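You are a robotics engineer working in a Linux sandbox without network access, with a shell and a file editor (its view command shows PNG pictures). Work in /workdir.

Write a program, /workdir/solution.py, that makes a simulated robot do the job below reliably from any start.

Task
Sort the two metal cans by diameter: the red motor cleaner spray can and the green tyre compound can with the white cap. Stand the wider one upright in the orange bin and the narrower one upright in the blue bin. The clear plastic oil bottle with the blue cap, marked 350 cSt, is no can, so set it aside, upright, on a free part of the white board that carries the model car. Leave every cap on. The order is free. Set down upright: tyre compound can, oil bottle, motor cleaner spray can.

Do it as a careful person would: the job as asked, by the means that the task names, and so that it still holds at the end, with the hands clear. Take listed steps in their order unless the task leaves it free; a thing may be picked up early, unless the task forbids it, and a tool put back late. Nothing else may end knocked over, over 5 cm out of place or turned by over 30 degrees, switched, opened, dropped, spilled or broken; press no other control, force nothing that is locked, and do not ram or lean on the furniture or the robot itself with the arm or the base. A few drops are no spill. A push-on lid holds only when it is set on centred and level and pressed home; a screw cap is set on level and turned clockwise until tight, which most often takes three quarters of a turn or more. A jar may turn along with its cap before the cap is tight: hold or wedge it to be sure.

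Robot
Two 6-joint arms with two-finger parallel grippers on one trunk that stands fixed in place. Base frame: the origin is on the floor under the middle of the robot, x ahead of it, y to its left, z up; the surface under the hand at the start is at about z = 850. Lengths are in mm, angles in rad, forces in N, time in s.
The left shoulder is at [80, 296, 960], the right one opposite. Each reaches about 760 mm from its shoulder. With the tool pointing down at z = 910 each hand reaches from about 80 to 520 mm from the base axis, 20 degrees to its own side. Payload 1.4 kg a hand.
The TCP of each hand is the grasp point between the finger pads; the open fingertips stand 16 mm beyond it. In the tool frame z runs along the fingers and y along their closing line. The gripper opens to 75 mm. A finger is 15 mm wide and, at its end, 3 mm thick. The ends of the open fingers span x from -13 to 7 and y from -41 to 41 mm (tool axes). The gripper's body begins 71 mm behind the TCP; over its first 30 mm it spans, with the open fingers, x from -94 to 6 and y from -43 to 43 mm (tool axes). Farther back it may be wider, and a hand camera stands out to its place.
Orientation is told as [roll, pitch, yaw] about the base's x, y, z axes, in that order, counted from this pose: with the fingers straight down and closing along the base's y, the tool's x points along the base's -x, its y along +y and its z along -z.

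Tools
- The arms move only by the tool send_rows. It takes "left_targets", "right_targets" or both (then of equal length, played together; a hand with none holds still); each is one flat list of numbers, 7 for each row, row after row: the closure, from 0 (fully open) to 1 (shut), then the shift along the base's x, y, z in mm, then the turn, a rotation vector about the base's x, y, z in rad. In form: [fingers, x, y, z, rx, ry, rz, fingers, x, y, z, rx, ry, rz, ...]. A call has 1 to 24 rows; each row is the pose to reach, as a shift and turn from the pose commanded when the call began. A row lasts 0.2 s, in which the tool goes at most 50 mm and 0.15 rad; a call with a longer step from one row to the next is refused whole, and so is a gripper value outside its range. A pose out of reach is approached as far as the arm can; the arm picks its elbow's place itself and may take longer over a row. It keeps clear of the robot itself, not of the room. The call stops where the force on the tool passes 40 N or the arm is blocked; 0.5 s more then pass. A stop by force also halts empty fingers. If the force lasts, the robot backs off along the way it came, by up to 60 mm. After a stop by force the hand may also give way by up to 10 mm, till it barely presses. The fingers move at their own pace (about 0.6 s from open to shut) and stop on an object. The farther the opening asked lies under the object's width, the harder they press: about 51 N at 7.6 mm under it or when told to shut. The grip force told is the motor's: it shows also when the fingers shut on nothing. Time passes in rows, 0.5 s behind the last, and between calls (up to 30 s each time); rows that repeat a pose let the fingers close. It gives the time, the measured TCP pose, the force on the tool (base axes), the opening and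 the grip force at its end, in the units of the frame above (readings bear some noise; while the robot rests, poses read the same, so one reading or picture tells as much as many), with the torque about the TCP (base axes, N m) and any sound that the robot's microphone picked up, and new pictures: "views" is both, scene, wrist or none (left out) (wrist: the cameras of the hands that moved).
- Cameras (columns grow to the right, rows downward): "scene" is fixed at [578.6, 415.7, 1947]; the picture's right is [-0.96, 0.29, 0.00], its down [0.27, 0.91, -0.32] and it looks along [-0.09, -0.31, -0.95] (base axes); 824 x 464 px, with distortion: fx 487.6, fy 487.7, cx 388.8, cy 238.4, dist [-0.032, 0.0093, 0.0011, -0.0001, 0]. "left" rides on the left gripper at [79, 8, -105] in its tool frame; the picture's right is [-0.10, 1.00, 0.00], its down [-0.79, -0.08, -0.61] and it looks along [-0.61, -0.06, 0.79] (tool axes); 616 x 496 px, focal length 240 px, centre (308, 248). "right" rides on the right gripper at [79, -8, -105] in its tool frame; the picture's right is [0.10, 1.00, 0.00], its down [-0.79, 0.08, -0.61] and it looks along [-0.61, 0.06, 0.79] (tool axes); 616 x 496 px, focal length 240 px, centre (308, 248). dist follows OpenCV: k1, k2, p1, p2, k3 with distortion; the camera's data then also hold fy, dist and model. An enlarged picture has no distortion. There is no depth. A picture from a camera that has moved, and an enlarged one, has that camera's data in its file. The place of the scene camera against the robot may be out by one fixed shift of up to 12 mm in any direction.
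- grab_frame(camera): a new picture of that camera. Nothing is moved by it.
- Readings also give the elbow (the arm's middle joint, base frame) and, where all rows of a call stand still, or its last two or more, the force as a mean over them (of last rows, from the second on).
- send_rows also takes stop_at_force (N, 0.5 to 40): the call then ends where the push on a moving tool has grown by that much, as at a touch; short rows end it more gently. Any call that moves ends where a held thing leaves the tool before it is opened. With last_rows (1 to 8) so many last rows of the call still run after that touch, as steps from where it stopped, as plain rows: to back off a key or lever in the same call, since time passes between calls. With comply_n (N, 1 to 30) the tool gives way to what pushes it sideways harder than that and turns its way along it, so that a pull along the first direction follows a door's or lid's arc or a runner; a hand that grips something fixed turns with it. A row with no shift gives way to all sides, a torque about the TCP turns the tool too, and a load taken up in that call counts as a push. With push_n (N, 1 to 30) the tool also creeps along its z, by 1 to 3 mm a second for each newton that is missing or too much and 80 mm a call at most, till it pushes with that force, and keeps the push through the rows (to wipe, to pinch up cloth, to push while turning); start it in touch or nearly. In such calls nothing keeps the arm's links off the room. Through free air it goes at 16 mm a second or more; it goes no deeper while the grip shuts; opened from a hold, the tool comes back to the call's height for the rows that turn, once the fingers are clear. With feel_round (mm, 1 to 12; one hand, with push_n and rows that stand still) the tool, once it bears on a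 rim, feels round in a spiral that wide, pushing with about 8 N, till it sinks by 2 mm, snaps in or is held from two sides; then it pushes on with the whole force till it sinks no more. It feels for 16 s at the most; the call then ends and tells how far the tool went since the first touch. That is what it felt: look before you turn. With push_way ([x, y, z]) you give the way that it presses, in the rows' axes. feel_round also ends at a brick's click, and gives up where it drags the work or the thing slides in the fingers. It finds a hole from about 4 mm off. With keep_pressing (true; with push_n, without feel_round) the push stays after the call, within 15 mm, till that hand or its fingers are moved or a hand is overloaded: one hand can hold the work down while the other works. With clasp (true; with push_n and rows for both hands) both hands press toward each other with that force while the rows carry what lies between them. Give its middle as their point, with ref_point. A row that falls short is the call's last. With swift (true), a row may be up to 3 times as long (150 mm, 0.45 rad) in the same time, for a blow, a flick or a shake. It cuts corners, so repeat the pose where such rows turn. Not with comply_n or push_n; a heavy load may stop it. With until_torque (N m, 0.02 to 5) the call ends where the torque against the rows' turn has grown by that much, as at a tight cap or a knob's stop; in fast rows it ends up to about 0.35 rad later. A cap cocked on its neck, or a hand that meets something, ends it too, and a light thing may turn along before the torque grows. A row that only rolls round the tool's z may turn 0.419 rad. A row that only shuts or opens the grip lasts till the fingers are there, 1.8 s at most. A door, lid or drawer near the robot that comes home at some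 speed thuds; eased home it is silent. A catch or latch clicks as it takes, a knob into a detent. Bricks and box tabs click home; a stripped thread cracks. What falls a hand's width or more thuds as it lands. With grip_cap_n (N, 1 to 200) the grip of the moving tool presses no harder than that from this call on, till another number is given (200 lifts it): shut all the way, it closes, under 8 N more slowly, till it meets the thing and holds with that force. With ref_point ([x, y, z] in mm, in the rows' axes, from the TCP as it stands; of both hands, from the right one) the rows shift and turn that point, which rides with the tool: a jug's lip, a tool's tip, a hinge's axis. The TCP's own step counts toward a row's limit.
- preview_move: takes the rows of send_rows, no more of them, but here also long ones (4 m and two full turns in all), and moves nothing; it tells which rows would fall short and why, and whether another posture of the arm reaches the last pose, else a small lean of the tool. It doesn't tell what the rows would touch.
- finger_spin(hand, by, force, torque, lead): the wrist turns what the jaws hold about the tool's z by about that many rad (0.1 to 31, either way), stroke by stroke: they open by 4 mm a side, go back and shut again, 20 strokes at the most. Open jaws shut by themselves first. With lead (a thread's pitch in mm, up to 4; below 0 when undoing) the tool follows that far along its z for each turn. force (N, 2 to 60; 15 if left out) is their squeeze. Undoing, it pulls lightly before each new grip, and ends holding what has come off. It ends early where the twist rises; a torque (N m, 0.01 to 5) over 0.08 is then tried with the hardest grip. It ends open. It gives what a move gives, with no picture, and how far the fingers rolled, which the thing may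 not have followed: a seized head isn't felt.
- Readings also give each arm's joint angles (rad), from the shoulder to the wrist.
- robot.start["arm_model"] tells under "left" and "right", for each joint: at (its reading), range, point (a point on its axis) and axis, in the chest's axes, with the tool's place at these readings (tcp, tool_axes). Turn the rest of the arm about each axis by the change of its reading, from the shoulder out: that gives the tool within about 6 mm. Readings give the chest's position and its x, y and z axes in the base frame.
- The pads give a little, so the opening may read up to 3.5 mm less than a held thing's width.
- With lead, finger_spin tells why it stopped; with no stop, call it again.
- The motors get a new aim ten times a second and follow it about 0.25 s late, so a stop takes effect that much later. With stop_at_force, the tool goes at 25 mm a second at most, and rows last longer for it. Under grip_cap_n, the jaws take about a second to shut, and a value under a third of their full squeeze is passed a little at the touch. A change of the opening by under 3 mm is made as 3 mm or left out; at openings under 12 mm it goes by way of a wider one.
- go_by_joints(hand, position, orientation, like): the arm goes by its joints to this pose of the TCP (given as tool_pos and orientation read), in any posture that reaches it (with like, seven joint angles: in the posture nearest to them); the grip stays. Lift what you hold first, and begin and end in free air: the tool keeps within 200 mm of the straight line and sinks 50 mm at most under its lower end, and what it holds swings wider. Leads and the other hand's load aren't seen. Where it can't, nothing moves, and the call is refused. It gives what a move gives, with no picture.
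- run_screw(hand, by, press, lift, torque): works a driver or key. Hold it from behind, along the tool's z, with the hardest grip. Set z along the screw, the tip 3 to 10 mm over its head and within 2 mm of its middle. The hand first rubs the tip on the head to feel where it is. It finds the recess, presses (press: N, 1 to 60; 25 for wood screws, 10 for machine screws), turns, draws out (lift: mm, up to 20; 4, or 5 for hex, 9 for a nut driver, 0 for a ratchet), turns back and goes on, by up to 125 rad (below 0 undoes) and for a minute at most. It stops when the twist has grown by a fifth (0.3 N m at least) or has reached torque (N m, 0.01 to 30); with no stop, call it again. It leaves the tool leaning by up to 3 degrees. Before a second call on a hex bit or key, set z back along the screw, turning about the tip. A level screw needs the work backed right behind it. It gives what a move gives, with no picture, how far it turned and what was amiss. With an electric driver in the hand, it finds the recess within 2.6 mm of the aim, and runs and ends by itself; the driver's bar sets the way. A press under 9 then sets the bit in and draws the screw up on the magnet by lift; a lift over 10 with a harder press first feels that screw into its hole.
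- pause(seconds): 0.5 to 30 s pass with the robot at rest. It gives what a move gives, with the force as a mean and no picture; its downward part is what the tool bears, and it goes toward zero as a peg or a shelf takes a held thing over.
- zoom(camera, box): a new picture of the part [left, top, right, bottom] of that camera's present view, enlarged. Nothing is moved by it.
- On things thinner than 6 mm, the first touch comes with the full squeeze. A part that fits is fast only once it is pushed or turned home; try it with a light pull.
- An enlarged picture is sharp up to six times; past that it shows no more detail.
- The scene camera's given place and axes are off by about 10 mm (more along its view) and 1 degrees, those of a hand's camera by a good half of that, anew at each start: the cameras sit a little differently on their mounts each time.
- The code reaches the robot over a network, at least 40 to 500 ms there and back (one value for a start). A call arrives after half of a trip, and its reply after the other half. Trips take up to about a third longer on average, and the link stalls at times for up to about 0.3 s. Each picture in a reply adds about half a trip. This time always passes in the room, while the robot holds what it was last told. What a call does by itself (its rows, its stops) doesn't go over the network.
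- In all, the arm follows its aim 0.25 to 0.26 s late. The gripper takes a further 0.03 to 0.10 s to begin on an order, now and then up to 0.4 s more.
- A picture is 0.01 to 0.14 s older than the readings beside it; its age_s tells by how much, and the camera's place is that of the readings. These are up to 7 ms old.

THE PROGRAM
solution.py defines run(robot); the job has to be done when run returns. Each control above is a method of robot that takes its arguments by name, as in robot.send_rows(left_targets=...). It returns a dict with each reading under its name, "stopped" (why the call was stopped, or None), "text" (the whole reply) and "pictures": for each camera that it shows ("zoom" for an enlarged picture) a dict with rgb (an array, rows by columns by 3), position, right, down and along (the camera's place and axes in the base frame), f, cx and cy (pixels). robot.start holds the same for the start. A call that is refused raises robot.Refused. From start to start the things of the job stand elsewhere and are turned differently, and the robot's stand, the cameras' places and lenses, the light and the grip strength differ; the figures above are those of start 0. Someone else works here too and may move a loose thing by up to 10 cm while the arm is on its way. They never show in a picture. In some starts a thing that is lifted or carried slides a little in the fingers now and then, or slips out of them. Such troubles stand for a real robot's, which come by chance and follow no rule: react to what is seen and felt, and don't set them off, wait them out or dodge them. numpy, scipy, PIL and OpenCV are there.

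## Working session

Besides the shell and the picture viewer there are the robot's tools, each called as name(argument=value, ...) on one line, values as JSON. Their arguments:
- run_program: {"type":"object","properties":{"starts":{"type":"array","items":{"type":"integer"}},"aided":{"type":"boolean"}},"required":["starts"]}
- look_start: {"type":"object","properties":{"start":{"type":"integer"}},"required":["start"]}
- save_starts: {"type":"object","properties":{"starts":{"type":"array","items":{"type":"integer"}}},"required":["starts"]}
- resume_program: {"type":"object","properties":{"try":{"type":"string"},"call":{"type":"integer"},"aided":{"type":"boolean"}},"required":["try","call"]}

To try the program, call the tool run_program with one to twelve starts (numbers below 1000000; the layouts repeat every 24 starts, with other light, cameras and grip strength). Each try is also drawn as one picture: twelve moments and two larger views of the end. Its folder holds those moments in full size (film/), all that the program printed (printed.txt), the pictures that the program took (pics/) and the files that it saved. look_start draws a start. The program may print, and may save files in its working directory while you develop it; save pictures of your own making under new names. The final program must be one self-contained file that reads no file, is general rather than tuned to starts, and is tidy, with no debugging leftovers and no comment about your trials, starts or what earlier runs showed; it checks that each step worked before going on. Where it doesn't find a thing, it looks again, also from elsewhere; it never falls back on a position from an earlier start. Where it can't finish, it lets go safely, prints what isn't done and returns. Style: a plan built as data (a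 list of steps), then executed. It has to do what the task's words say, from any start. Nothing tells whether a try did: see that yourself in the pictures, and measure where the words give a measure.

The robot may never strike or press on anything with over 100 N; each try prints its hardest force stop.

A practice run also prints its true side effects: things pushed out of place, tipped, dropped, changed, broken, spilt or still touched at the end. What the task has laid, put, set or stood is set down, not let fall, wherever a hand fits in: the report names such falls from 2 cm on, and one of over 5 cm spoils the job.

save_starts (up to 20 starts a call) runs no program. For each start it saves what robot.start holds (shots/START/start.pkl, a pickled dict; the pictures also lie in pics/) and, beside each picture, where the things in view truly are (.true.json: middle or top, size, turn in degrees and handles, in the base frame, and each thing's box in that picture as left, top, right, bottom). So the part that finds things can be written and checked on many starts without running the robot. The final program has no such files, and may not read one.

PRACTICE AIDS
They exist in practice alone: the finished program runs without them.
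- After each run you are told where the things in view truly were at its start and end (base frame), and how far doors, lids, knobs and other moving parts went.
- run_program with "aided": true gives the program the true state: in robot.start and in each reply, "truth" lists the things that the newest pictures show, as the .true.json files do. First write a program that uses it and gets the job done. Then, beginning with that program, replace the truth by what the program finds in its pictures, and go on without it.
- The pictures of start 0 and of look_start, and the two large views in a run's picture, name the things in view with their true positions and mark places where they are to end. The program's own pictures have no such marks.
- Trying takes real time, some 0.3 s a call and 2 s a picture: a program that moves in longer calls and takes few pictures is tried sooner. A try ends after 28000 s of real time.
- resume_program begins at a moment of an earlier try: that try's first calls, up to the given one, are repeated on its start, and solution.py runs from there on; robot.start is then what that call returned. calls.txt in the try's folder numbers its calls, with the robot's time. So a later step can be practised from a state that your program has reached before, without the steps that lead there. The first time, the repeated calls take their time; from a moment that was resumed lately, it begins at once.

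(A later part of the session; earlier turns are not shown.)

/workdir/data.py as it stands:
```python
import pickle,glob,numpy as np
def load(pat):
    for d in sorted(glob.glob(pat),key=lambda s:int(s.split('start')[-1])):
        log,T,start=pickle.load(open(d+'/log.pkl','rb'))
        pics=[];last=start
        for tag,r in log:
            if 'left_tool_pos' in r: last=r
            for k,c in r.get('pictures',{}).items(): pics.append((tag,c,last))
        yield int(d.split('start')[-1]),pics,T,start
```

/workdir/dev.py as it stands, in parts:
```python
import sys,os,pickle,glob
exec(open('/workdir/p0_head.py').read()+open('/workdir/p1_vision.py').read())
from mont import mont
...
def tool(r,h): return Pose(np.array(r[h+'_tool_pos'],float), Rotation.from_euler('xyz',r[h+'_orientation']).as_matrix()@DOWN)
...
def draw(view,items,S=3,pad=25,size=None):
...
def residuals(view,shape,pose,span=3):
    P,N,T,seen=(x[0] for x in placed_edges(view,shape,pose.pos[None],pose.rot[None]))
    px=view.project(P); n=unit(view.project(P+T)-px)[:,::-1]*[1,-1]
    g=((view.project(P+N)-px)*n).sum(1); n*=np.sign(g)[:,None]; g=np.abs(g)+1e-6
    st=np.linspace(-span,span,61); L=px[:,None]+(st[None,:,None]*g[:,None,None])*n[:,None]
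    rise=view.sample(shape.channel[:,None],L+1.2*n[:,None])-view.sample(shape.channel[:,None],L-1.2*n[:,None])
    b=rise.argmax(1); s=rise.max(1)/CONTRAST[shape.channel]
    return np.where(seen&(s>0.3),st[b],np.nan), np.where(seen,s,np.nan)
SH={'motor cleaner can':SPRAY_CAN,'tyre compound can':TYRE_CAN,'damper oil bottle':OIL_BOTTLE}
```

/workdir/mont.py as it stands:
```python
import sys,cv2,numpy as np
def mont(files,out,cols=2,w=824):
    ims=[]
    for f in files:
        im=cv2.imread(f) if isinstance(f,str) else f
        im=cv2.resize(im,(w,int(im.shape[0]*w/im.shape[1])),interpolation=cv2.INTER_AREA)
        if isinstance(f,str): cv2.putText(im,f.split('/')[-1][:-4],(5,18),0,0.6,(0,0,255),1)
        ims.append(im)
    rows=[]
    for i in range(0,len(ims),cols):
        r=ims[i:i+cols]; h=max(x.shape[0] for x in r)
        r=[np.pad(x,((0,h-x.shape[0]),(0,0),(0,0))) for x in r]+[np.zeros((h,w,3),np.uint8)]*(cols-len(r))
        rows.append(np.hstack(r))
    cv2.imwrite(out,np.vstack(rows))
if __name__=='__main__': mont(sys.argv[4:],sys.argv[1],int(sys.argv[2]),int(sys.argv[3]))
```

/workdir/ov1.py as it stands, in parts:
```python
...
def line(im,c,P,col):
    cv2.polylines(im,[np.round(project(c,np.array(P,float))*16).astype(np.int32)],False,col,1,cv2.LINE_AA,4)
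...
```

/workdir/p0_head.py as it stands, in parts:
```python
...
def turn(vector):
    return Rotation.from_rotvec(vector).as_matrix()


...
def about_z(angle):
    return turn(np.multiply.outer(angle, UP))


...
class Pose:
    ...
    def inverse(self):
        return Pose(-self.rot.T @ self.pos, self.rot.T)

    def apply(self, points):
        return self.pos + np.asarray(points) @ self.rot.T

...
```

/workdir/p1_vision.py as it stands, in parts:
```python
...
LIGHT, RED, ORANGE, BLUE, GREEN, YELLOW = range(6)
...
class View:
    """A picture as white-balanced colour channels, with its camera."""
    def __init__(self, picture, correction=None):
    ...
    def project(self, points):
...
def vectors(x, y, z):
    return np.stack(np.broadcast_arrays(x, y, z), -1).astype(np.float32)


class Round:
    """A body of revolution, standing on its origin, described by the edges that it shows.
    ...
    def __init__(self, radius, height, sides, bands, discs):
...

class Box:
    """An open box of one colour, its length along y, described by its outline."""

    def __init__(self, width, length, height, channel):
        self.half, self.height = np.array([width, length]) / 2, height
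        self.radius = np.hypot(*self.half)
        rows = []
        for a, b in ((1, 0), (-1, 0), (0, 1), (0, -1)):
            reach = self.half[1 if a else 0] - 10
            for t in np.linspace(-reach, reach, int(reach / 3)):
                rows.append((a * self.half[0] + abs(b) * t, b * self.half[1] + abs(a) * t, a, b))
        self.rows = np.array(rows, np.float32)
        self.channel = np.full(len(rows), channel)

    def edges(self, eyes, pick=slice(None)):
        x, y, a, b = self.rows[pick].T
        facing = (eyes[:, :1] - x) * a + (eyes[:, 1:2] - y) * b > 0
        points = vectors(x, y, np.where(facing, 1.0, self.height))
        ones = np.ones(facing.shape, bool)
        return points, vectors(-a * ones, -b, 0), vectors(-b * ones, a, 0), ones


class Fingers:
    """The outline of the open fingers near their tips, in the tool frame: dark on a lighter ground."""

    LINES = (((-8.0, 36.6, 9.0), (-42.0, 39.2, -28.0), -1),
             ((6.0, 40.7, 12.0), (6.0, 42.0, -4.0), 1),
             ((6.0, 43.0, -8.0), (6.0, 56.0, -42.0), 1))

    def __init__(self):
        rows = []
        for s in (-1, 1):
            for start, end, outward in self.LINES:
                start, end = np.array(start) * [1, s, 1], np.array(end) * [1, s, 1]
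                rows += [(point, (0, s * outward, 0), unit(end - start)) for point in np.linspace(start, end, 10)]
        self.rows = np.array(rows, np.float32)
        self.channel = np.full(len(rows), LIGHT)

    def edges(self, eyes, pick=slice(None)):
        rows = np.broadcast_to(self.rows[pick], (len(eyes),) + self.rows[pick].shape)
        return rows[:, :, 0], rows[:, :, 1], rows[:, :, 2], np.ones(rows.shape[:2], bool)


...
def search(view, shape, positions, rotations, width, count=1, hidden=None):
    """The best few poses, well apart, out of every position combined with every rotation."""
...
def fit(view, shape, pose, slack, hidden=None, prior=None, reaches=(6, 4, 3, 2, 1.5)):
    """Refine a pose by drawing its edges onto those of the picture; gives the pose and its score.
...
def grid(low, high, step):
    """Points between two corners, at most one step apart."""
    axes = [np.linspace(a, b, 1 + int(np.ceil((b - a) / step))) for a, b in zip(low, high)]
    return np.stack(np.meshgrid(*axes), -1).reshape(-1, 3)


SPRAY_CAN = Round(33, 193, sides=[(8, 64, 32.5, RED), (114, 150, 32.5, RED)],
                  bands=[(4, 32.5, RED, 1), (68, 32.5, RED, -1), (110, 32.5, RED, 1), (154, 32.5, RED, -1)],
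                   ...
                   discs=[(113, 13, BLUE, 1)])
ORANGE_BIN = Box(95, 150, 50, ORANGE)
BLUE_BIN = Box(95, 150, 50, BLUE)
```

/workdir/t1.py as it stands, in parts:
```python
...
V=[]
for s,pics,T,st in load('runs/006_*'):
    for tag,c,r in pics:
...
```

```bash
cd /workdir; python3 - <<'E'
s=open('p1_vision.py').read()
a=s.index('    LINES = '); b=s.index('\n\n    def __init__(self):\n        rows = []\n        for s in (-1, 1):')
s=s[:a]+'''    LINES = (((-6.5, 36.9, 10.0), (-40.5, 38.9, -27.0), -1),
             ((7.5, 40.0, 13.0), (7.5, 42.9, -3.0), 1),
             ((7.5, 44.0, -11.0), (7.5, 56.5, -41.0), 1))'''+s[b:]
open('p1_vision.py','w').write(s)
E
cat >> dev.py <<'E'
def mount(c,r,h):
    v=View(c); t=tool(r,h); F=Fingers()
    p=search(v,F,t.pos+grid([-15]*3,[15]*3,3),t.rot,2)[0]
    p,sc=fit(v,F,p,[8]*3+[.01]*3,prior=t)
    return p.inverse()@t
def true_pose(T,n):
    t=T[n]; c=np.array(t['centre'],float)
    if n.startswith('bin'): return Pose(np.r_[c[:2],850],about_z(np.radians(t['yaw'])))
    R=turn([0,-np.radians(t['tilt']),0])
    return Pose(c-R[:,2]*t['size'][2]/2,R)
def shape_of(T,n):
    if n in SH: return SH[n]
    return ORANGE_BIN if n==max((k for k in T if k.startswith('bin')),key=lambda k:T[k]['centre'][1]) else BLUE_BIN
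E
cat > t2.py <<'E'
from dev import *
ims=[];res={};strg={}
for s,pics,T,st in load('runs/006_*'):
    M={}
    for tag,c,r in pics:
        if tag.startswith('park'): h=tag.split()[1]; M[h]=mount(c,r,h)
        if tag.startswith('look'):
            n,h,k=tag[5:].split('|'); t=tool(r,h); v=View(c,t@M[h]@t.inverse()); sh=shape_of(T,n); tp=true_pose(T,n)
            p=search(v,sh,tp.pos+grid([-40,-40,-15],[40,40,15],4),tp.rot,3)[0]
            p,sc=fit(v,sh,p,[15]*3+[.07]*3)
            E=tp@p.inverse()
            print(s,n[:5],h[0],k,'tcp err',E.apply(t.pos)-t.pos,'rot',np.degrees(Rotation.from_matrix(E.rot).as_rotvec()),round(sc,2))
            if n in SH:
                a,b=residuals(v,sh,p); res.setdefault(n,[]).append(a); strg.setdefault(n,[]).append(b)
            if k!='130' and s in(3,7,16): ims.append(draw(v,[(sh,p)],pad=10))
def report(res,strg):
  for n in res:
    sh=SH[n]; R=np.array(res[n]); S=np.array(strg[n]); rows=sh.rows
    key=[(('side',int(r[6]),float(r[1]),int(r[0]//25)) if abs(r[3])==1 else ('disc' if r[2]>0 else 'band',int(r[6]),float(r[1]),float(r[0]))) for r in rows]
    for k in dict.fromkeys(key):
        i=[j for j,q in enumerate(key) if q==k]
        if np.isfinite(S[:,i]).any(): print(n[:5],k,'res %.2f sd %.2f str %.2f'%(np.nanmedian(R[:,i]),np.nanstd(R[:,i]),np.nanmedian(S[:,i])))
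report(res,strg)
mont(ims,'v/a.png',5,360)
E
python3 t2.py 2>&1 | grep -v Warn
```

```text
1 motor l 130 tcp err [ -1.2   1.  -11.4] rot [ 0.2  4.5 -0. ] 0.72
1 motor l 70 tcp err [  1.6   0.8 -12.7] rot [0.1 5.  0. ] 0.73
1 bin43 l 0 tcp err [-27.9 -10.    4.5] rot [-2.   3.6 -2.2] 0.65
1 tyre  r 130 tcp err [13.9 19.6  7. ] rot [-0.7  2.6 -0. ] 0.46
1 tyre  r 70 tcp err [ 9.  18.3  2. ] rot [-1.1  3.1 -0.1] 0.5
1 bin-6 r 0 tcp err [-15.7  16.7  12. ] rot [ 2.9 -4.8 -1.6] 0.85
1 dampe l 130 tcp err [ -9.1  13.3 -15.1] rot [ 0.6  1.7 -0. ] 0.66
1 dampe l 70 tcp err [ -4.8  11.1 -13.9] rot [ 1.7  1.6 -0. ] 0.69
3 motor l 130 tcp err [ 1.4  5.9 -4.1] rot [0.3 1.9 0. ] 0.74
3 motor l 70 tcp err [-0.1  3.9 -4. ] rot [0.4 1.9 0.1] 0.75
3 bin99 l 0 tcp err [-2.9  1.4 -1. ] rot [-0.6  1.5  1.8] 0.84
3 tyre  r 130 tcp err [ -1.4   1.6 -17.8] rot [0.9 1.7 0.1] 0.53
3 tyre  r 70 tcp err [  5.7   0.9 -14.4] rot [1.7 7.5 0.1] 0.55
3 bin-4 r 0 tcp err [ -4.5  23.  -11.2] rot [ 0.5  2.1 -0.2] 0.85
3 dampe r 130 tcp err [-13.2  -5.8 -13.2] rot [0.5 2.1 0. ] 0.68
3 dampe r 70 tcp err [ -7.9  -5.4 -13.5] rot [0.4 2.3 0. ] 0.69
7 motor l 130 tcp err [-2.   0.7  7.6] rot [-2.5 -1.7 -0.1] 0.63
7 motor l 70 tcp err [-1.3  0.8  7. ] rot [-2.4 -1.6 -0.1] 0.65
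7 bin38 l 0 tcp err [-2.6 -3.9 18.3] rot [-1.1 -0.  -0.8] 0.76
7 tyre  r 130 tcp err [ 4.2 -3.8 -9.8] rot [1.4 1.9 0.1] 0.46
7 tyre  r 70 tcp err [ 2.8 -3.9 -7.4] rot [1.3 1.6 0.1] 0.53
7 bin45 r 0 tcp err [  1.9 -25.    0.1] rot [ 3.1  3.9 -0.1] 0.82
7 dampe l 130 tcp err [-6.7 -3.7  4.8] rot [-1.4 -1.  -0. ] 0.63
7 dampe l 70 tcp err [-6.7 -1.7  4.4] rot [-1.7 -1.2 -0.1] 0.6
14 motor l 130 tcp err [-0.5 -3.2  5.3] rot [ 0.4 -1.6  0. ] 0.72
14 motor l 70 tcp err [ 0.4 -1.6  4.6] rot [ 0.3 -1.2  0. ] 0.73
14 bin48 l 0 tcp err [0.1 0.9 5.6] rot [ 1.1 -0.8 -1.2] 0.84
14 tyre  r 130 tcp err [ 6.6  5.5 -5.5] rot [-2.  -1.9 -0.1] 0.47
14 tyre  r 70 tcp err [ 9.3 10.1 -4. ] rot [-5.3  3.4 -0.4] 0.49
14 bin-7 r 0 tcp err [ 0.5 -0.7  5.7] rot [-1.6 -1.4 -0.2] 0.74
14 dampe l 130 tcp err [-6.6 -3.1  4. ] rot [ 0.3 -2.  -0. ] 0.69
14 dampe l 70 tcp err [-6.  -1.7  3.1] rot [ 0.2 -2.4 -0. ] 0.73
16 motor l 130 tcp err [ 0.3  2.8 -3.8] rot [1.4 1.  0. ] 0.73
16 motor l 70 tcp err [ 0.8  1.6 -4.6] rot [1.6 1.2 0. ] 0.74
16 bin14 l 0 tcp err [-5.6  2.5 -2.1] rot [ 0.6 -0.   0.5] 0.73
16 tyre  r 130 tcp err [18.   2.   1.2] rot [-0.3  4.7 -0. ] 0.53
16 tyre  r 70 tcp err [ 5.6  1.9 -0.9] rot [ 0.3 -1.3  0. ] 0.58
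16 bin-2 r 0 tcp err [-5.9 -2.5  9.8] rot [ 0.8 -1.6  1.6] 0.85
16 dampe r 130 tcp err [-7.2  1.5  4.5] rot [-0.  -1.9  0. ] 0.67
16 dampe r 70 tcp err [-5.5  1.3  3.6] rot [-0.  -1.7  0. ] 0.72
20 motor l 130 tcp err [-1.   1.  12.6] rot [-2.8 -3.4 -0.1] 0.67
20 motor l 70 tcp err [-1.9 -0.  12.4] rot [-2.8 -3.5 -0.1] 0.7
20 bin29 l 0 tcp err [-5.1 -3.3 24.8] rot [-2.4 -2.3  2. ] 0.77
20 tyre  r 130 tcp err [17.6  8.2 -2.4] rot [-2.1  5.8 -0.1] 0.47
20 tyre  r 70 tcp err [ 9.6  5.2 -3. ] rot [-2.2  5.5 -0.1] 0.52
20 bin-1 r 0 tcp err [-6.  -1.4  7.5] rot [ 1.4 -0.4 -0.6] 0.82
20 dampe l 130 tcp err [-4.7 -3.6 18.5] rot [-2.7  1.2  0. ] 0.56
20 dampe l 70 tcp err [-7.8 -4.5 16.3] rot [-1.2  2.1 -0. ] 0.56
motor ('side', 1, 32.5, 0) res 0.55 sd 0.63 str 0.73
motor ('side', 1, 32.5, 1) res 0.50 sd 0.77 str 0.84
motor ('side', 1, 32.5, 2) res -0.30 sd 0.68 str 0.46
motor ('side', 1, 32.5, 4) res 0.10 sd 0.46 str 1.02
motor ('side', 1, 32.5, 5) res 0.10 sd 0.66 str 1.22
motor ('side', 1, 32.5, 6) res -0.50 sd 0.48 str 0.78
motor ('band', 1, 32.5, 4.0) res 0.15 sd 0.75 str 1.22
motor ('band', 1, 32.5, 68.0) res 1.20 sd 0.61 str 1.41
motor ('band', 1, 32.5, 110.0) res -0.05 sd 0.35 str 1.53
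motor ('band', 1, 32.5, 154.0) res -0.30 sd 0.43 str 1.55
tyre  ('side', 4, 25.5, 0) res -0.10 sd 0.36 str 0.80
tyre  ('side', 4, 25.5, 1) res -0.20 sd 1.21 str 0.68
tyre  ('side', 4, 25.5, 2) res 0.20 sd 0.94 str 0.28
tyre  ('band', 4, 25.5, 3.0) res 0.70 sd 1.11 str 0.79
tyre  ('band', 5, 25.5, 48.0) res -0.40 sd 1.08 str 1.28
tyre  ('band', 0, 25.5, 51.0) res 0.20 sd 0.67 str 1.56
tyre  ('band', 4, 25.5, 66.0) res -0.20 sd 0.69 str 0.86
dampe ('side', 5, 17.5, 0) res -0.20 sd 0.52 str 0.11
dampe ('side', 3, 18.5, 2) res -0.10 sd 0.99 str 0.96
dampe ('side', 3, 13.0, 3) res -0.15 sd 0.45 str 1.38
dampe ('side', 3, 13.0, 4) res -0.20 sd 0.44 str 1.44
dampe ('band', 5, 18.5, 13.0) res 0.10 sd 0.53 str 0.65
dampe ('band', 3, 18.5, 56.0) res 1.70 sd 0.70 str 1.76
dampe ('band', 3, 18.5, 70.0) res 0.00 sd 0.44 str 1.80
dampe ('band', 3, 13.0, 97.0) res -0.10 sd 0.52 str 1.18
```

View /workdir/v/a.png

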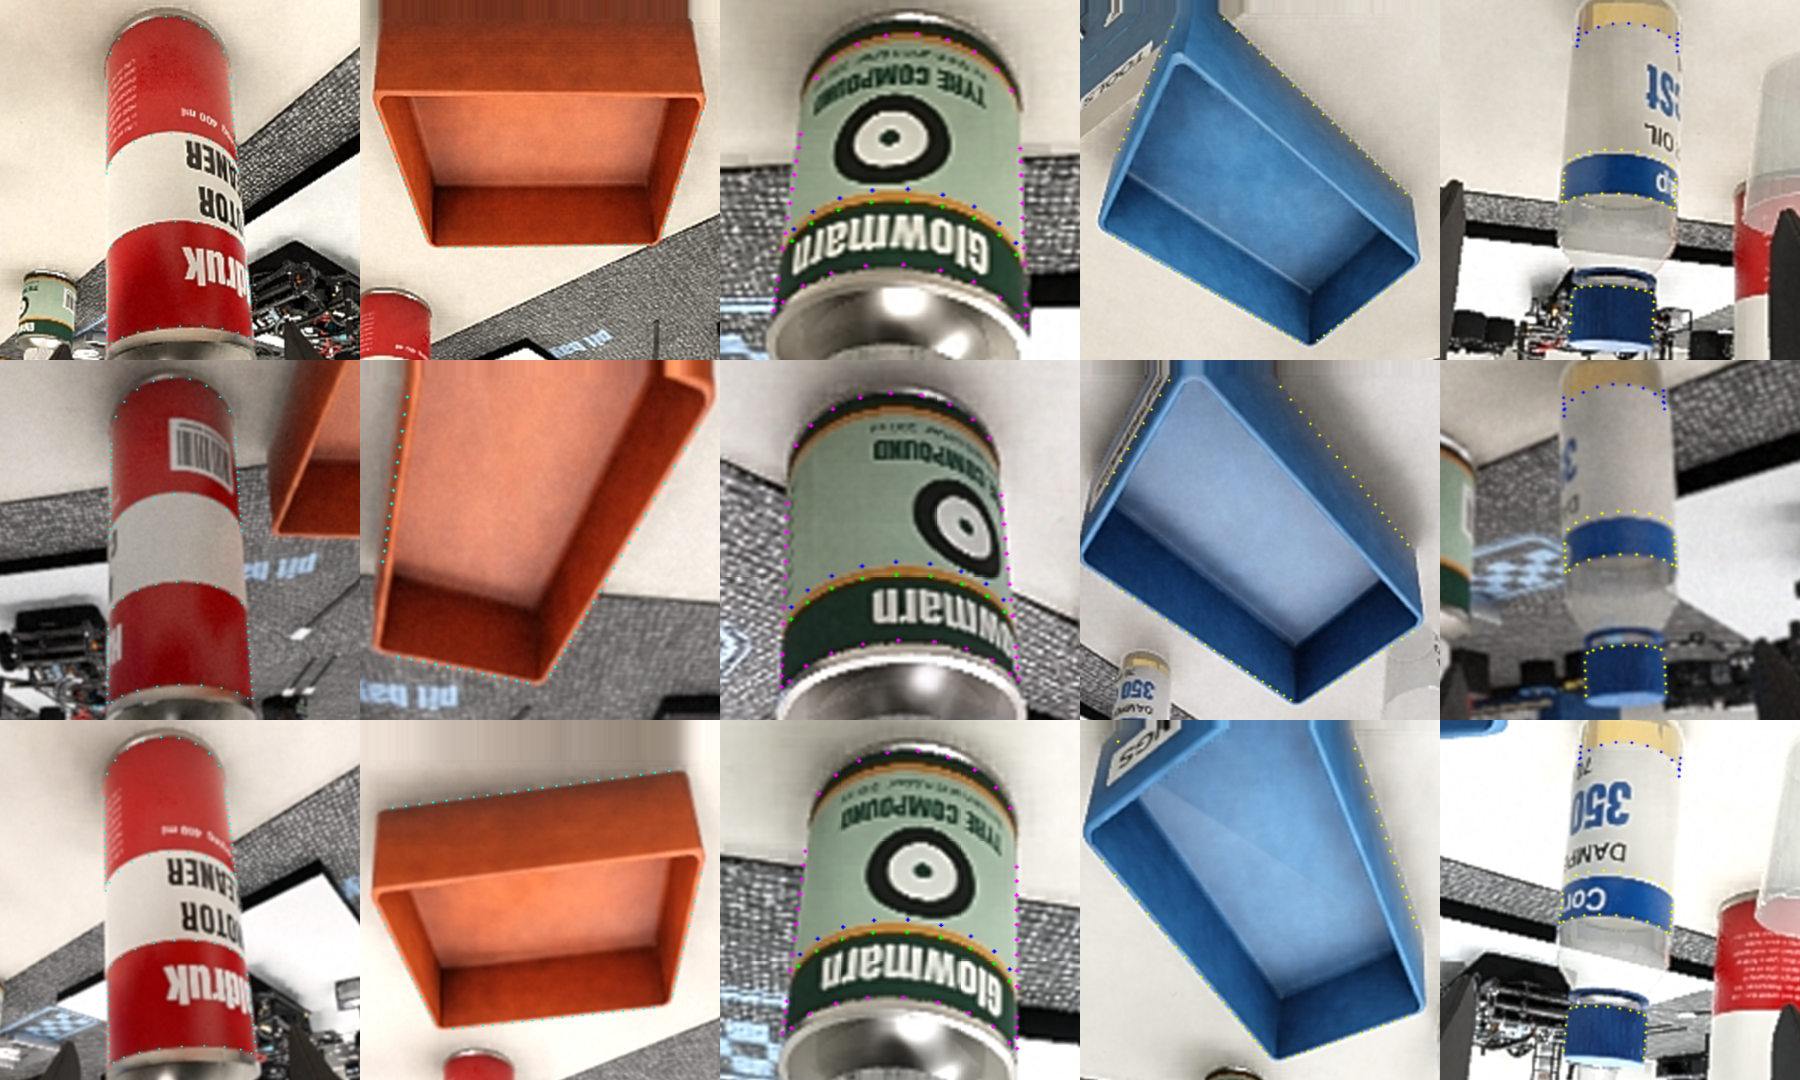

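```bash
cd /workdir; python3 - <<'E'
s=open('p1_vision.py').read()
a=s.index('class Box:'); b=s.index('class Fingers:')
s=s[:a]+'''class Box:
    """An open box of one colour, its length along y: its outline, its near rim and its floor."""

    WALL, TAPER, FLOOR = 3.0, 1.0, 3.0

    def __init__(self, width, length, height, channel):
        self.half, self.height = np.array([width, length]) / 2, height
        self.radius = np.hypot(*self.half)
        lines = ((height, 0, False, channel), (0, self.TAPER, True, channel),
                 (height, 0, True, LIGHT), (self.FLOOR, self.WALL + self.TAPER, False, LIGHT))
        rows = []
        for z, inset, facing, colour in lines:
            half = self.half - inset
            for a, b in ((1, 0), (-1, 0), (0, 1), (0, -1)):
                reach = half[abs(a)] - 8
                rows += [(a * half[0] + abs(b) * t, b * half[1] + abs(a) * t, z, a, b, facing, colour)
                         for t in np.linspace(-reach, reach, int(reach / (6 if colour == LIGHT else 4)))]
        self.rows = np.array(rows, np.float32)
        self.channel = self.rows[:, 6].astype(int)

    def edges(self, eyes, pick=slice(None)):
        x, y, z, a, b, facing, colour = self.rows[pick].T
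        dx, dy, dz = eyes[:, :1] - x, eyes[:, 1:2] - y, eyes[:, 2:] - z
        lean = (dx * a + dy * b) / dz
        seen = np.where(facing > 0, lean, -lean) > np.where(colour == LIGHT, 0.1, 0)
        rise = (self.height - z) / dz
        through_top = (np.abs(x + rise * dx) < self.half[0] - 6) & (np.abs(y + rise * dy) < self.half[1] - 6)
        seen &= (z != self.FLOOR) | through_top
        x, a, b = (np.broadcast_to(part, seen.shape) for part in (x, a, b))
        return vectors(x, y, z), vectors(-a, -b, 0), vectors(-b, a, 0), seen


'''+s[b:]
open('p1_vision.py','w').write(s)
E
cat > t3.py <<'E'
from dev import *
import warnings; warnings.simplefilter('ignore')
prof={}; bres={}
for s,pics,T,st in load('runs/006_*'):
    M={}
    for tag,c,r in pics:
        if tag.startswith('park'): h=tag.split()[1]; M[h]=mount(c,r,h)
        if tag.startswith('zoom bin'):
            n=tag[5:]; v=View(c); sh=shape_of(T,n); tp=true_pose(T,n)
            p=search(v,sh,tp.pos+grid([-40,-40,0],[40,40,0],3),tp.rot,3)[0]
            p,sc=fit(v,sh,p,[15,15,15,0.01,.01,.1]); a,b=residuals(v,sh,p,5); bres.setdefault('scene',[]).append((a,b)); print(s,n,p.pos-tp.pos,round(sc,2))
        if tag.startswith('look'):
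            n,h,k=tag[5:].split('|'); t=tool(r,h); v=View(c,t@M[h]@t.inverse()); sh=shape_of(T,n); tp=true_pose(T,n)
            p=search(v,sh,tp.pos+grid([-40,-40,-15],[40,40,15],4),tp.rot,3)[0]
            p,sc=fit(v,sh,p,[15]*3+[.07]*3)
            if n not in SH: a,b=residuals(v,sh,p,5); bres.setdefault('wrist',[]).append((a,b)); continue
            if k!='70': continue
            e=p.inverse().apply(v.camera.pos); an=np.arctan2(e[1],e[0])+np.linspace(-1.2,1.2,60); z=np.arange(125,-12,-.25) if n[0]!='m' else np.arange(200,-12,-.387)[:548]
            rr=0*z+sh.radius-.5
            if n[0]=='t': rr[z>76]=17.5
            if n[0]=='d': rr[z>90]=13
            P=p.apply(vectors(rr[:,None]*np.cos(an),rr[:,None]*np.sin(an),z[:,None])); uv=v.project(P).astype(np.float32)
            im=cv2.remap(c['rgb'][...,::-1].copy(),uv[...,0],uv[...,1],cv2.INTER_CUBIC)
            prof.setdefault(n,[[],z])[0].append(im)
out=[]
for n,(ims,z) in prof.items():
    im=np.hstack(ims+[np.full((len(z),50,3),255,np.uint8)])
    for zz in range(-10,200,10):
        if zz<z.max():
            y=int(np.abs(z-zz).argmin()); cv2.line(im,(340,y),(372,y),(0,0,255),1); cv2.putText(im,str(zz),(374,y+4),0,.4,(0,0,0))
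    out.append(im)
cv2.imwrite('v/a.png',cv2.resize(np.hstack(out),None,fx=1.4,fy=1.4))
rows=ORANGE_BIN.rows
for w,l in bres.items():
    R=np.array([x[0] for x in l]); S=np.array([x[1] for x in l])
    key=[(float(r[2]),int(r[5]),int(r[6]==0),int(abs(r[3]))) for r in rows]
    for k in dict.fromkeys(key):
        i=[j for j,q in enumerate(key) if q==k]; print(w,'z,facing,light,long',k,'res %.2f sd %.2f str %.2f'%(np.nanmedian(R[:,i]),np.nanstd(R[:,i]),np.nanmedian(S[:,i])))
E
python3 t3.py
```

```text
1 bin-67 [-14.  -12.3 -15.4] 0.68
1 bin436 [-22.3  -7.  -11.3] 0.7
3 bin-495 [ -0.3  -8.4 -27.1] 0.67
3 bin99 [ -5.8  -2.4 -14.5] 0.7
7 bin45 [ 1.4 -0.4  5. ] 0.59
7 bin386 [8.5 1.3 5.6] 0.52
14 bin-76 [ 6.3 -0.9 -3.9] 0.64
14 bin483 [ -7.7   7.5 -12.2] 0.66
16 bin-276 [19.1 -6.5 -1.3] 0.75
16 bin142 [ 21.8  -5.9 -10.5] 0.68
20 bin-185 [-28.3 -24.8  36.5] 0.21
20 bin292 [-32.9 -35.9  15.9] 0.55
scene z,facing,light,long (50.0, 0, 0, 1) res 0.00 sd 0.12 str 1.68
scene z,facing,light,long (50.0, 0, 0, 0) res 0.00 sd 0.25 str 1.73
scene z,facing,light,long (0.0, 1, 0, 1) res 0.00 sd 1.36 str 0.59
scene z,facing,light,long (0.0, 1, 0, 0) res 0.00 sd 1.63 str 0.80
scene z,facing,light,long (50.0, 1, 1, 1) res 0.00 sd 0.90 str 0.89
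scene z,facing,light,long (50.0, 1, 1, 0) res 0.00 sd 1.34 str 1.08
scene z,facing,light,long (3.0, 0, 1, 1) res 0.17 sd 0.67 str 0.62
scene z,facing,light,long (3.0, 0, 1, 0) res 0.33 sd 0.69 str 0.53
wrist z,facing,light,long (50.0, 0, 0, 1) res 0.17 sd 0.52 str 1.50
wrist z,facing,light,long (50.0, 0, 0, 0) res -0.17 sd 0.81 str 1.41
wrist z,facing,light,long (0.0, 1, 0, 1) res 0.00 sd 2.14 str 0.51
wrist z,facing,light,long (0.0, 1, 0, 0) res 0.00 sd 2.32 str 0.60
wrist z,facing,light,long (50.0, 1, 1, 1) res 0.00 sd 1.24 str 1.11
wrist z,facing,light,long (50.0, 1, 1, 0) res 0.00 sd 0.18 str 1.01
wrist z,facing,light,long (3.0, 0, 1, 1) res -0.17 sd 0.93 str 0.80
wrist z,facing,light,long (3.0, 0, 1, 0) res 0.00 sd 1.03 str 0.76
```

View /workdir/v/a.png

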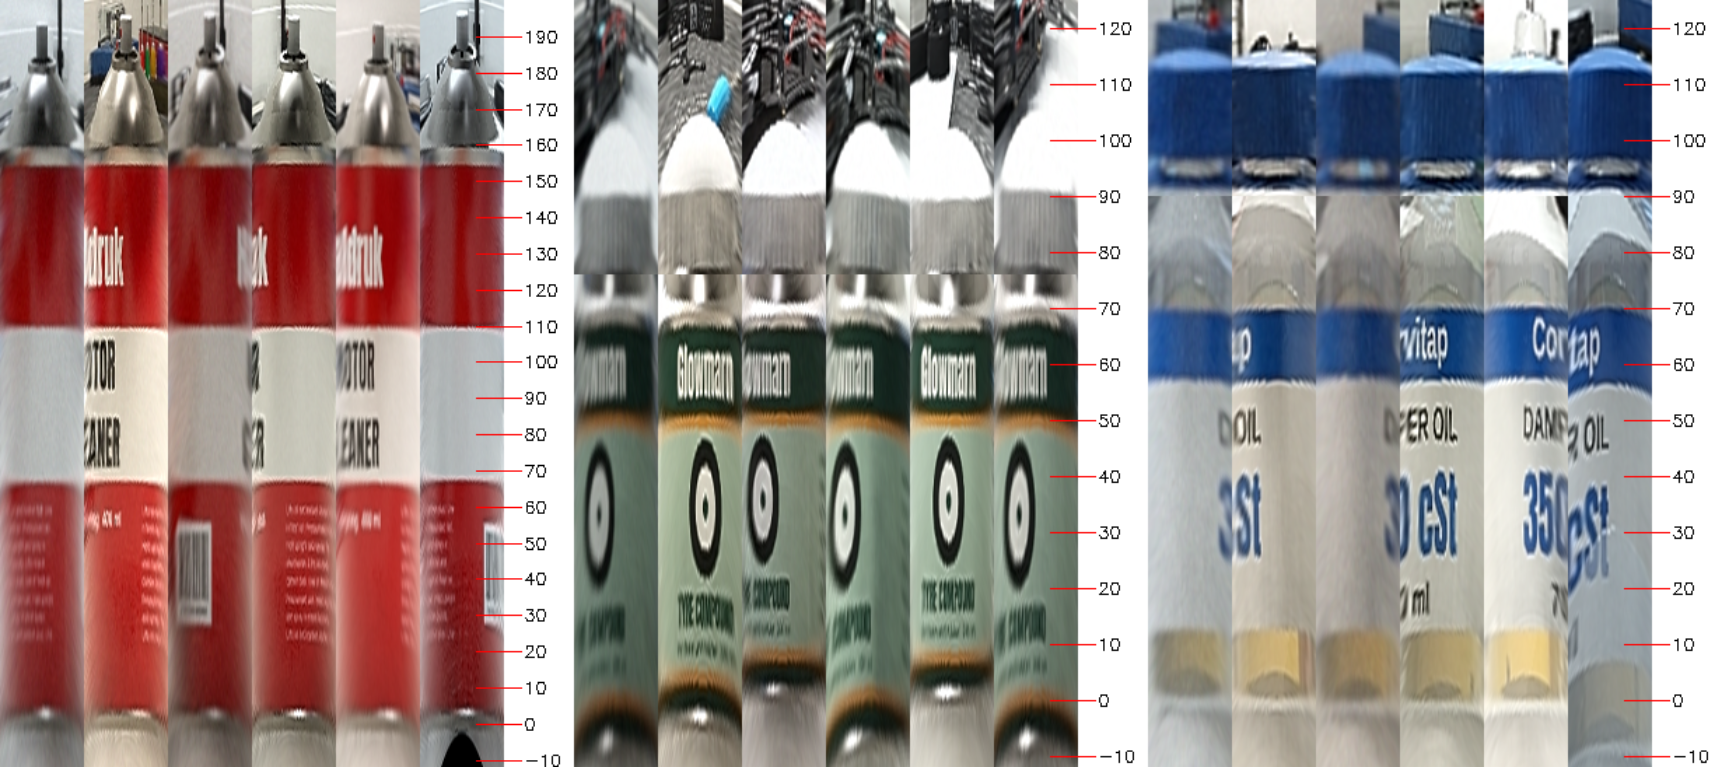

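```bash
cd /workdir; python3 - <<'E'
s=open('p1_vision.py').read()
a=s.index('SPRAY_CAN = Round'); b=s.index('ORANGE_BIN = Box')
s=s[:a]+'''SPRAY_CAN = Round(33, 193, sides=[(8, 62, 32.4, RED), (114, 149, 32.4, RED)],
                  bands=[(4.2, 32.4, RED, 1), (66.8, 32.4, RED, -1), (110, 32.4, RED, 1), (154.2, 32.4, RED, -1)],
                  discs=[(159, 30, LIGHT, -1), (177, 16.5, LIGHT, 1)])
TYRE_CAN = Round(26, 94, sides=[(13, 46, 25.8, GREEN), (56, 65, 25.8, GREEN)],
                 bands=[(7.2, 25.8, LIGHT, 1), (9.8, 25.8, YELLOW, -1), (49.5, 25.8, YELLOW, 1),
                        (52.5, 25.8, LIGHT, -1), (68.3, 25.8, LIGHT, 1), (68.3, 25.8, GREEN, -1)],
                 discs=[(93, 17.5, LIGHT, 1), (71, 24, LIGHT, -1)])
OIL_BOTTLE = Round(18.5, 113, sides=[(60.5, 68.5, 18, BLUE), (99, 110, 12.7, BLUE)],
                   bands=[(15, 18, YELLOW, -1), (58.6, 18, BLUE, 1), (70.5, 18, BLUE, -1), (97, 12.7, BLUE, 1)],
                   discs=[(112.6, 12.7, BLUE, 1)])
'''+s[b:]
open('p1_vision.py','w').write(s)
E
sed -i 's/^mont(ims.*//' t2.py; python3 t2.py 2>&1 | grep -v Warn | grep -v " 130 " | awk '{printf "%s%s",$0,(NR%2?"  ||  ":"\n")}' | sed 's/tcp err//g'
cat > t4.py <<'E'
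from dev import *
import warnings,time; warnings.simplefilter('ignore')
exec(open('t2.py').read().split('report(res,strg)\n')[0].split('def report')[1].join(['def report','']))
res={};strg={}; ims=[]
for s,pics,T,st in load('runs/006_*'):
    for tag,c,r in pics:
        if tag.startswith('zoom') and tag[5:] in SH:
            n=tag[5:]; v=View(c); tp=true_pose(T,n); o=[]
            for m,sh in SH.items():
                p=search(v,sh,tp.pos+grid([-60,-60,0],[60,60,0],2),np.eye(3),2.5)[0]
                p,sc=fit(v,sh,p,[10,10,10,.04,.04,0],reaches=(3,2,1.5)); o.append(round(float(sc),2))
                if m==n:
                    a,b=residuals(v,sh,p); res.setdefault(n,[]).append(a); strg.setdefault(n,[]).append(b); d=p.pos-tp.pos; ims.append(draw(v,[(sh,p)],1,10))
            print(s,n[:5],d,o)
report(res,strg); mont(ims,'v/a.png',6,260)
E
echo; python3 t4.py | awk '{printf "%s%s",$0,(NR%2?"  ||  ":"\n")}'
```

```text
1 motor l 70  [  1.3   0.8 -12.4] rot [ 0.2  4.9 -0. ] 0.75  ||  1 bin43 l 0  [-34.2 -13.7  -0.6] rot [-0.5  1.6 -2.8] 0.47
1 tyre  r 70  [-0.4 12.8  6.8] rot [ 1.9 -2.1  0.1] 0.62  ||  1 bin-6 r 0  [-10.3  16.7  13.3] rot [ 2.9 -3.4 -1.6] 0.68
1 dampe l 70  [ -1.1   9.  -14.9] rot [ 1.2  1.7 -0. ] 0.78  ||  3 motor l 70  [ 0.   3.9 -3.9] rot [0.4 1.9 0. ] 0.77
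3 bin99 l 0  [-3.9  2.  -0.4] rot [-0.6  1.5  2. ] 0.67  ||  3 tyre  r 70  [  2.3   1.  -12.1] rot [1.8 5.2 0.1] 0.7
3 bin-4 r 0  [-24.6  29.3  10.5] rot [ 1.8  2.7 -0.4] 0.52  ||  3 dampe r 70  [ -3.1  -4.3 -14.1] rot [0.1 2.5 0. ] 0.76
7 motor l 70  [-1.8  0.8  7.3] rot [-2.4 -1.7 -0.1] 0.67  ||  7 bin38 l 0  [ 0.2 -8.7 16.5] rot [ 0.1 -0.1 -0.7] 0.5
7 tyre  r 70  [ 2.1 -4.  -4.5] rot [0.4 2.6 0. ] 0.65  ||  7 bin45 r 0  [-2.  -4.9 -2.2] rot [-0.1  2.7 -1.3] 0.6
7 dampe l 70  [-3.6 -3.2  3.2] rot [-2.  -1.7 -0.1] 0.7  ||  14 motor l 70  [ 0.2 -1.5  4.5] rot [ 0.3 -1.3  0. ] 0.74
14 bin48 l 0  [0.6 4.5 6.3] rot [ 0.1 -0.7 -1.3] 0.68  ||  14 tyre  r 70  [ 2.5  6.3 -0.9] rot [-2.7 -1.2 -0.2] 0.63
14 bin-7 r 0  [-0.9  0.9  4. ] rot [-1.7 -2.1 -0.3] 0.63  ||  14 dampe l 70  [-1.8 -3.8  2.3] rot [ 0.3 -2.4 -0. ] 0.81
16 motor l 70  [ 0.9  1.7 -4.4] rot [1.5 1.2 0. ] 0.76  ||  16 bin14 l 0  [-1.7 -0.3 -0.8] rot [1.3 1.  0.7] 0.64
16 tyre  r 70  [4.8 1.9 2.2] rot [ 0.2 -0.1  0. ] 0.71  ||  16 bin-2 r 0  [0.1 0.1 9.1] rot [ 0.5 -0.7  1.1] 0.58
16 dampe r 70  [-2.3  2.7  2.6] rot [ 0.2 -2.1  0. ] 0.8  ||  20 motor l 70  [-2.4  0.1 12.5] rot [-2.9 -3.6 -0.2] 0.71
20 bin29 l 0  [-6.6 -7.  22.2] rot [-1.4 -3.2  1.8] 0.48  ||  20 tyre  r 70  [1.3 1.  0.4] rot [0.6 0.3 0. ] 0.63
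20 bin-1 r 0  [-3.8  0.8  6.3] rot [ 1.  -0.2 -0.7] 0.62  ||  20 dampe l 70  [-4.9 -6.3 11.3] rot [-3.7 -1.4 -0. ] 0.73
motor ('side', 1, 32.400001525878906, 0) res 0.40 sd 0.58 str 0.73  ||  motor ('side', 1, 32.400001525878906, 1) res 0.40 sd 0.73 str 0.84
motor ('side', 1, 32.400001525878906, 2) res -0.65 sd 0.62 str 0.44  ||  motor ('side', 1, 32.400001525878906, 4) res -0.10 sd 0.44 str 1.02
motor ('side', 1, 32.400001525878906, 5) res 0.00 sd 0.71 str 1.17  ||  motor ('band', 1, 32.400001525878906, 4.199999809265137) res -0.10 sd 0.83 str 1.20
motor ('band', 1, 32.400001525878906, 66.80000305175781) res 0.10 sd 0.50 str 1.41  ||  motor ('band', 1, 32.400001525878906, 110.0) res -0.10 sd 0.36 str 1.53
motor ('band', 1, 32.400001525878906, 154.1999969482422) res -0.10 sd 0.39 str 1.55  ||  tyre  ('side', 4, 25.799999237060547, 0) res 0.00 sd 0.30 str 0.80
tyre  ('side', 4, 25.799999237060547, 1) res -0.30 sd 1.16 str 0.73  ||  tyre  ('side', 4, 25.799999237060547, 2) res 0.30 sd 0.90 str 0.30
tyre  ('band', 0, 25.799999237060547, 7.199999809265137) res -0.30 sd 0.73 str 1.28  ||  tyre  ('band', 5, 25.799999237060547, 9.800000190734863) res -0.65 sd 0.85 str 0.87
tyre  ('band', 5, 25.799999237060547, 49.5) res 0.00 sd 0.92 str 1.28  ||  tyre  ('band', 0, 25.799999237060547, 52.5) res 0.10 sd 0.47 str 1.57
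tyre  ('band', 0, 25.799999237060547, 68.30000305175781) res 0.70 sd 0.78 str 2.36  ||  tyre  ('band', 4, 25.799999237060547, 68.30000305175781) res 0.50 sd 0.41 str 0.85
dampe ('side', 3, 18.0, 2) res -0.20 sd 0.92 str 0.97  ||  dampe ('side', 3, 12.699999809265137, 3) res -0.15 sd 0.43 str 1.36
dampe ('side', 3, 12.699999809265137, 4) res -0.20 sd 0.41 str 1.47  ||  dampe ('band', 5, 18.0, 15.0) res 0.10 sd 0.27 str 0.65
dampe ('band', 3, 18.0, 58.599998474121094) res 0.10 sd 0.32 str 1.75  ||  dampe ('band', 3, 18.0, 70.5) res -0.20 sd 0.43 str 1.78
dampe ('band', 3, 12.699999809265137, 97.0) res -0.20 sd 0.51 str 1.17  ||  
1 motor [-15.   -6.9  12.6] [0.7, 0.23, 0.05]  ||  1 tyre  [-9.8 -3.8  1.5] [0.21, 0.51, 0.08]
1 dampe [-10.4  -4.7   1.5] [0.14, 0.15, 0.74]  ||  3 motor [-8.2  1.5  5.7] [0.58, 0.14, 0.06]
3 tyre  [-6.1  3.3 -6.1] [0.21, 0.58, 0.14]  ||  3 dampe [-4.6  1.4 -3.6] [0.04, 0.0, 0.61]
7 motor [ 8.7 -7.4 19.2] [0.54, 0.09, 0.02]  ||  7 tyre  [-3.6 -2.1  6.8] [0.4, 0.8, 0.13]
7 dampe [-0.2 -1.3  5.6] [-0.0, 0.2, 0.78]  ||  14 motor [-0.5  3.7 13.8] [0.79, 0.25, 0.02]
14 tyre  [-0.7  6.5  7.4] [0.21, 0.42, 0.17]  ||  14 dampe [-0.7 -0.1  6.6] [0.05, 0.06, 0.72]
16 motor [19.7 -6.5 15.2] [0.79, 0.29, 0.06]  ||  16 tyre  [15.8 -6.2  8.1] [0.4, 0.59, 0.08]
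16 dampe [20.4 -6.   5.7] [0.13, 0.17, 0.77]  ||  20 motor [-38.1 -32.9  12. ] [0.44, 0.1, 0.03]
20 tyre  [-39.8 -44.6  10.9] [0.18, 0.54, 0.1]  ||  20 dampe [-39.1 -41.5   5.5] [0.07, 0.07, 0.59]
motor ('side', 1, 32.400001525878906, 0) res -0.25 sd 0.11 str 0.99  ||  motor ('side', 1, 32.400001525878906, 1) res -0.20 sd 1.12 str 0.55
motor ('side', 1, 32.400001525878906, 2) res 0.20 sd 0.99 str 0.09  ||  motor ('side', 1, 32.400001525878906, 4) res 0.00 sd 0.68 str 0.27
motor ('side', 1, 32.400001525878906, 5) res -0.30 sd 0.07 str 0.11  ||  motor ('band', 1, 32.400001525878906, 4.199999809265137) res 0.20 sd 0.52 str 0.86
motor ('band', 1, 32.400001525878906, 66.80000305175781) res 0.20 sd 1.33 str 0.74  ||  motor ('band', 1, 32.400001525878906, 110.0) res -0.10 sd 1.28 str 0.77
motor ('band', 1, 32.400001525878906, 154.1999969482422) res -0.50 sd 1.57 str 0.88  ||  motor ('disc', 0, 30.0, 159.0) res 0.30 sd 0.52 str 2.17
motor ('disc', 0, 16.5, 177.0) res 0.70 sd 0.78 str 2.20  ||  tyre  ('side', 4, 25.799999237060547, 0) res -0.20 sd 0.81 str 0.86
tyre  ('side', 4, 25.799999237060547, 1) res 0.60 sd 1.19 str 0.72  ||  tyre  ('side', 4, 25.799999237060547, 2) res nan sd nan str 0.00
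tyre  ('band', 0, 25.799999237060547, 7.199999809265137) res -0.10 sd 0.81 str 1.80  ||  tyre  ('band', 5, 25.799999237060547, 9.800000190734863) res -0.40 sd 0.69 str 1.16
tyre  ('band', 5, 25.799999237060547, 49.5) res -0.40 sd 1.08 str 1.36  ||  tyre  ('band', 0, 25.799999237060547, 52.5) res 0.30 sd 1.09 str 2.10
tyre  ('band', 0, 25.799999237060547, 68.30000305175781) res 0.55 sd 1.54 str 2.78  ||  tyre  ('band', 4, 25.799999237060547, 68.30000305175781) res 0.70 sd 1.23 str 0.94
tyre  ('disc', 0, 17.5, 93.0) res -0.20 sd 0.98 str 2.47  ||  tyre  ('disc', 0, 24.0, 71.0) res 1.00 sd 1.15 str 1.68
dampe ('side', 3, 18.0, 2) res -1.30 sd 0.19 str 0.16  ||  dampe ('side', 3, 12.699999809265137, 3) res 0.20 sd 0.30 str 2.06
dampe ('side', 3, 12.699999809265137, 4) res 0.10 sd 0.20 str 2.59  ||  dampe ('band', 5, 18.0, 15.0) res nan sd nan str 0.14
dampe ('band', 3, 18.0, 58.599998474121094) res -0.55 sd 1.26 str 0.99  ||  dampe ('band', 3, 18.0, 70.5) res -1.20 sd 1.39 str 1.22
dampe ('band', 3, 12.699999809265137, 97.0) res -3.00 sd 0.15 str 1.96  ||  dampe ('disc', 3, 12.699999809265137, 112.5999984741211) res -0.20 sd 0.95 str 2.41
```

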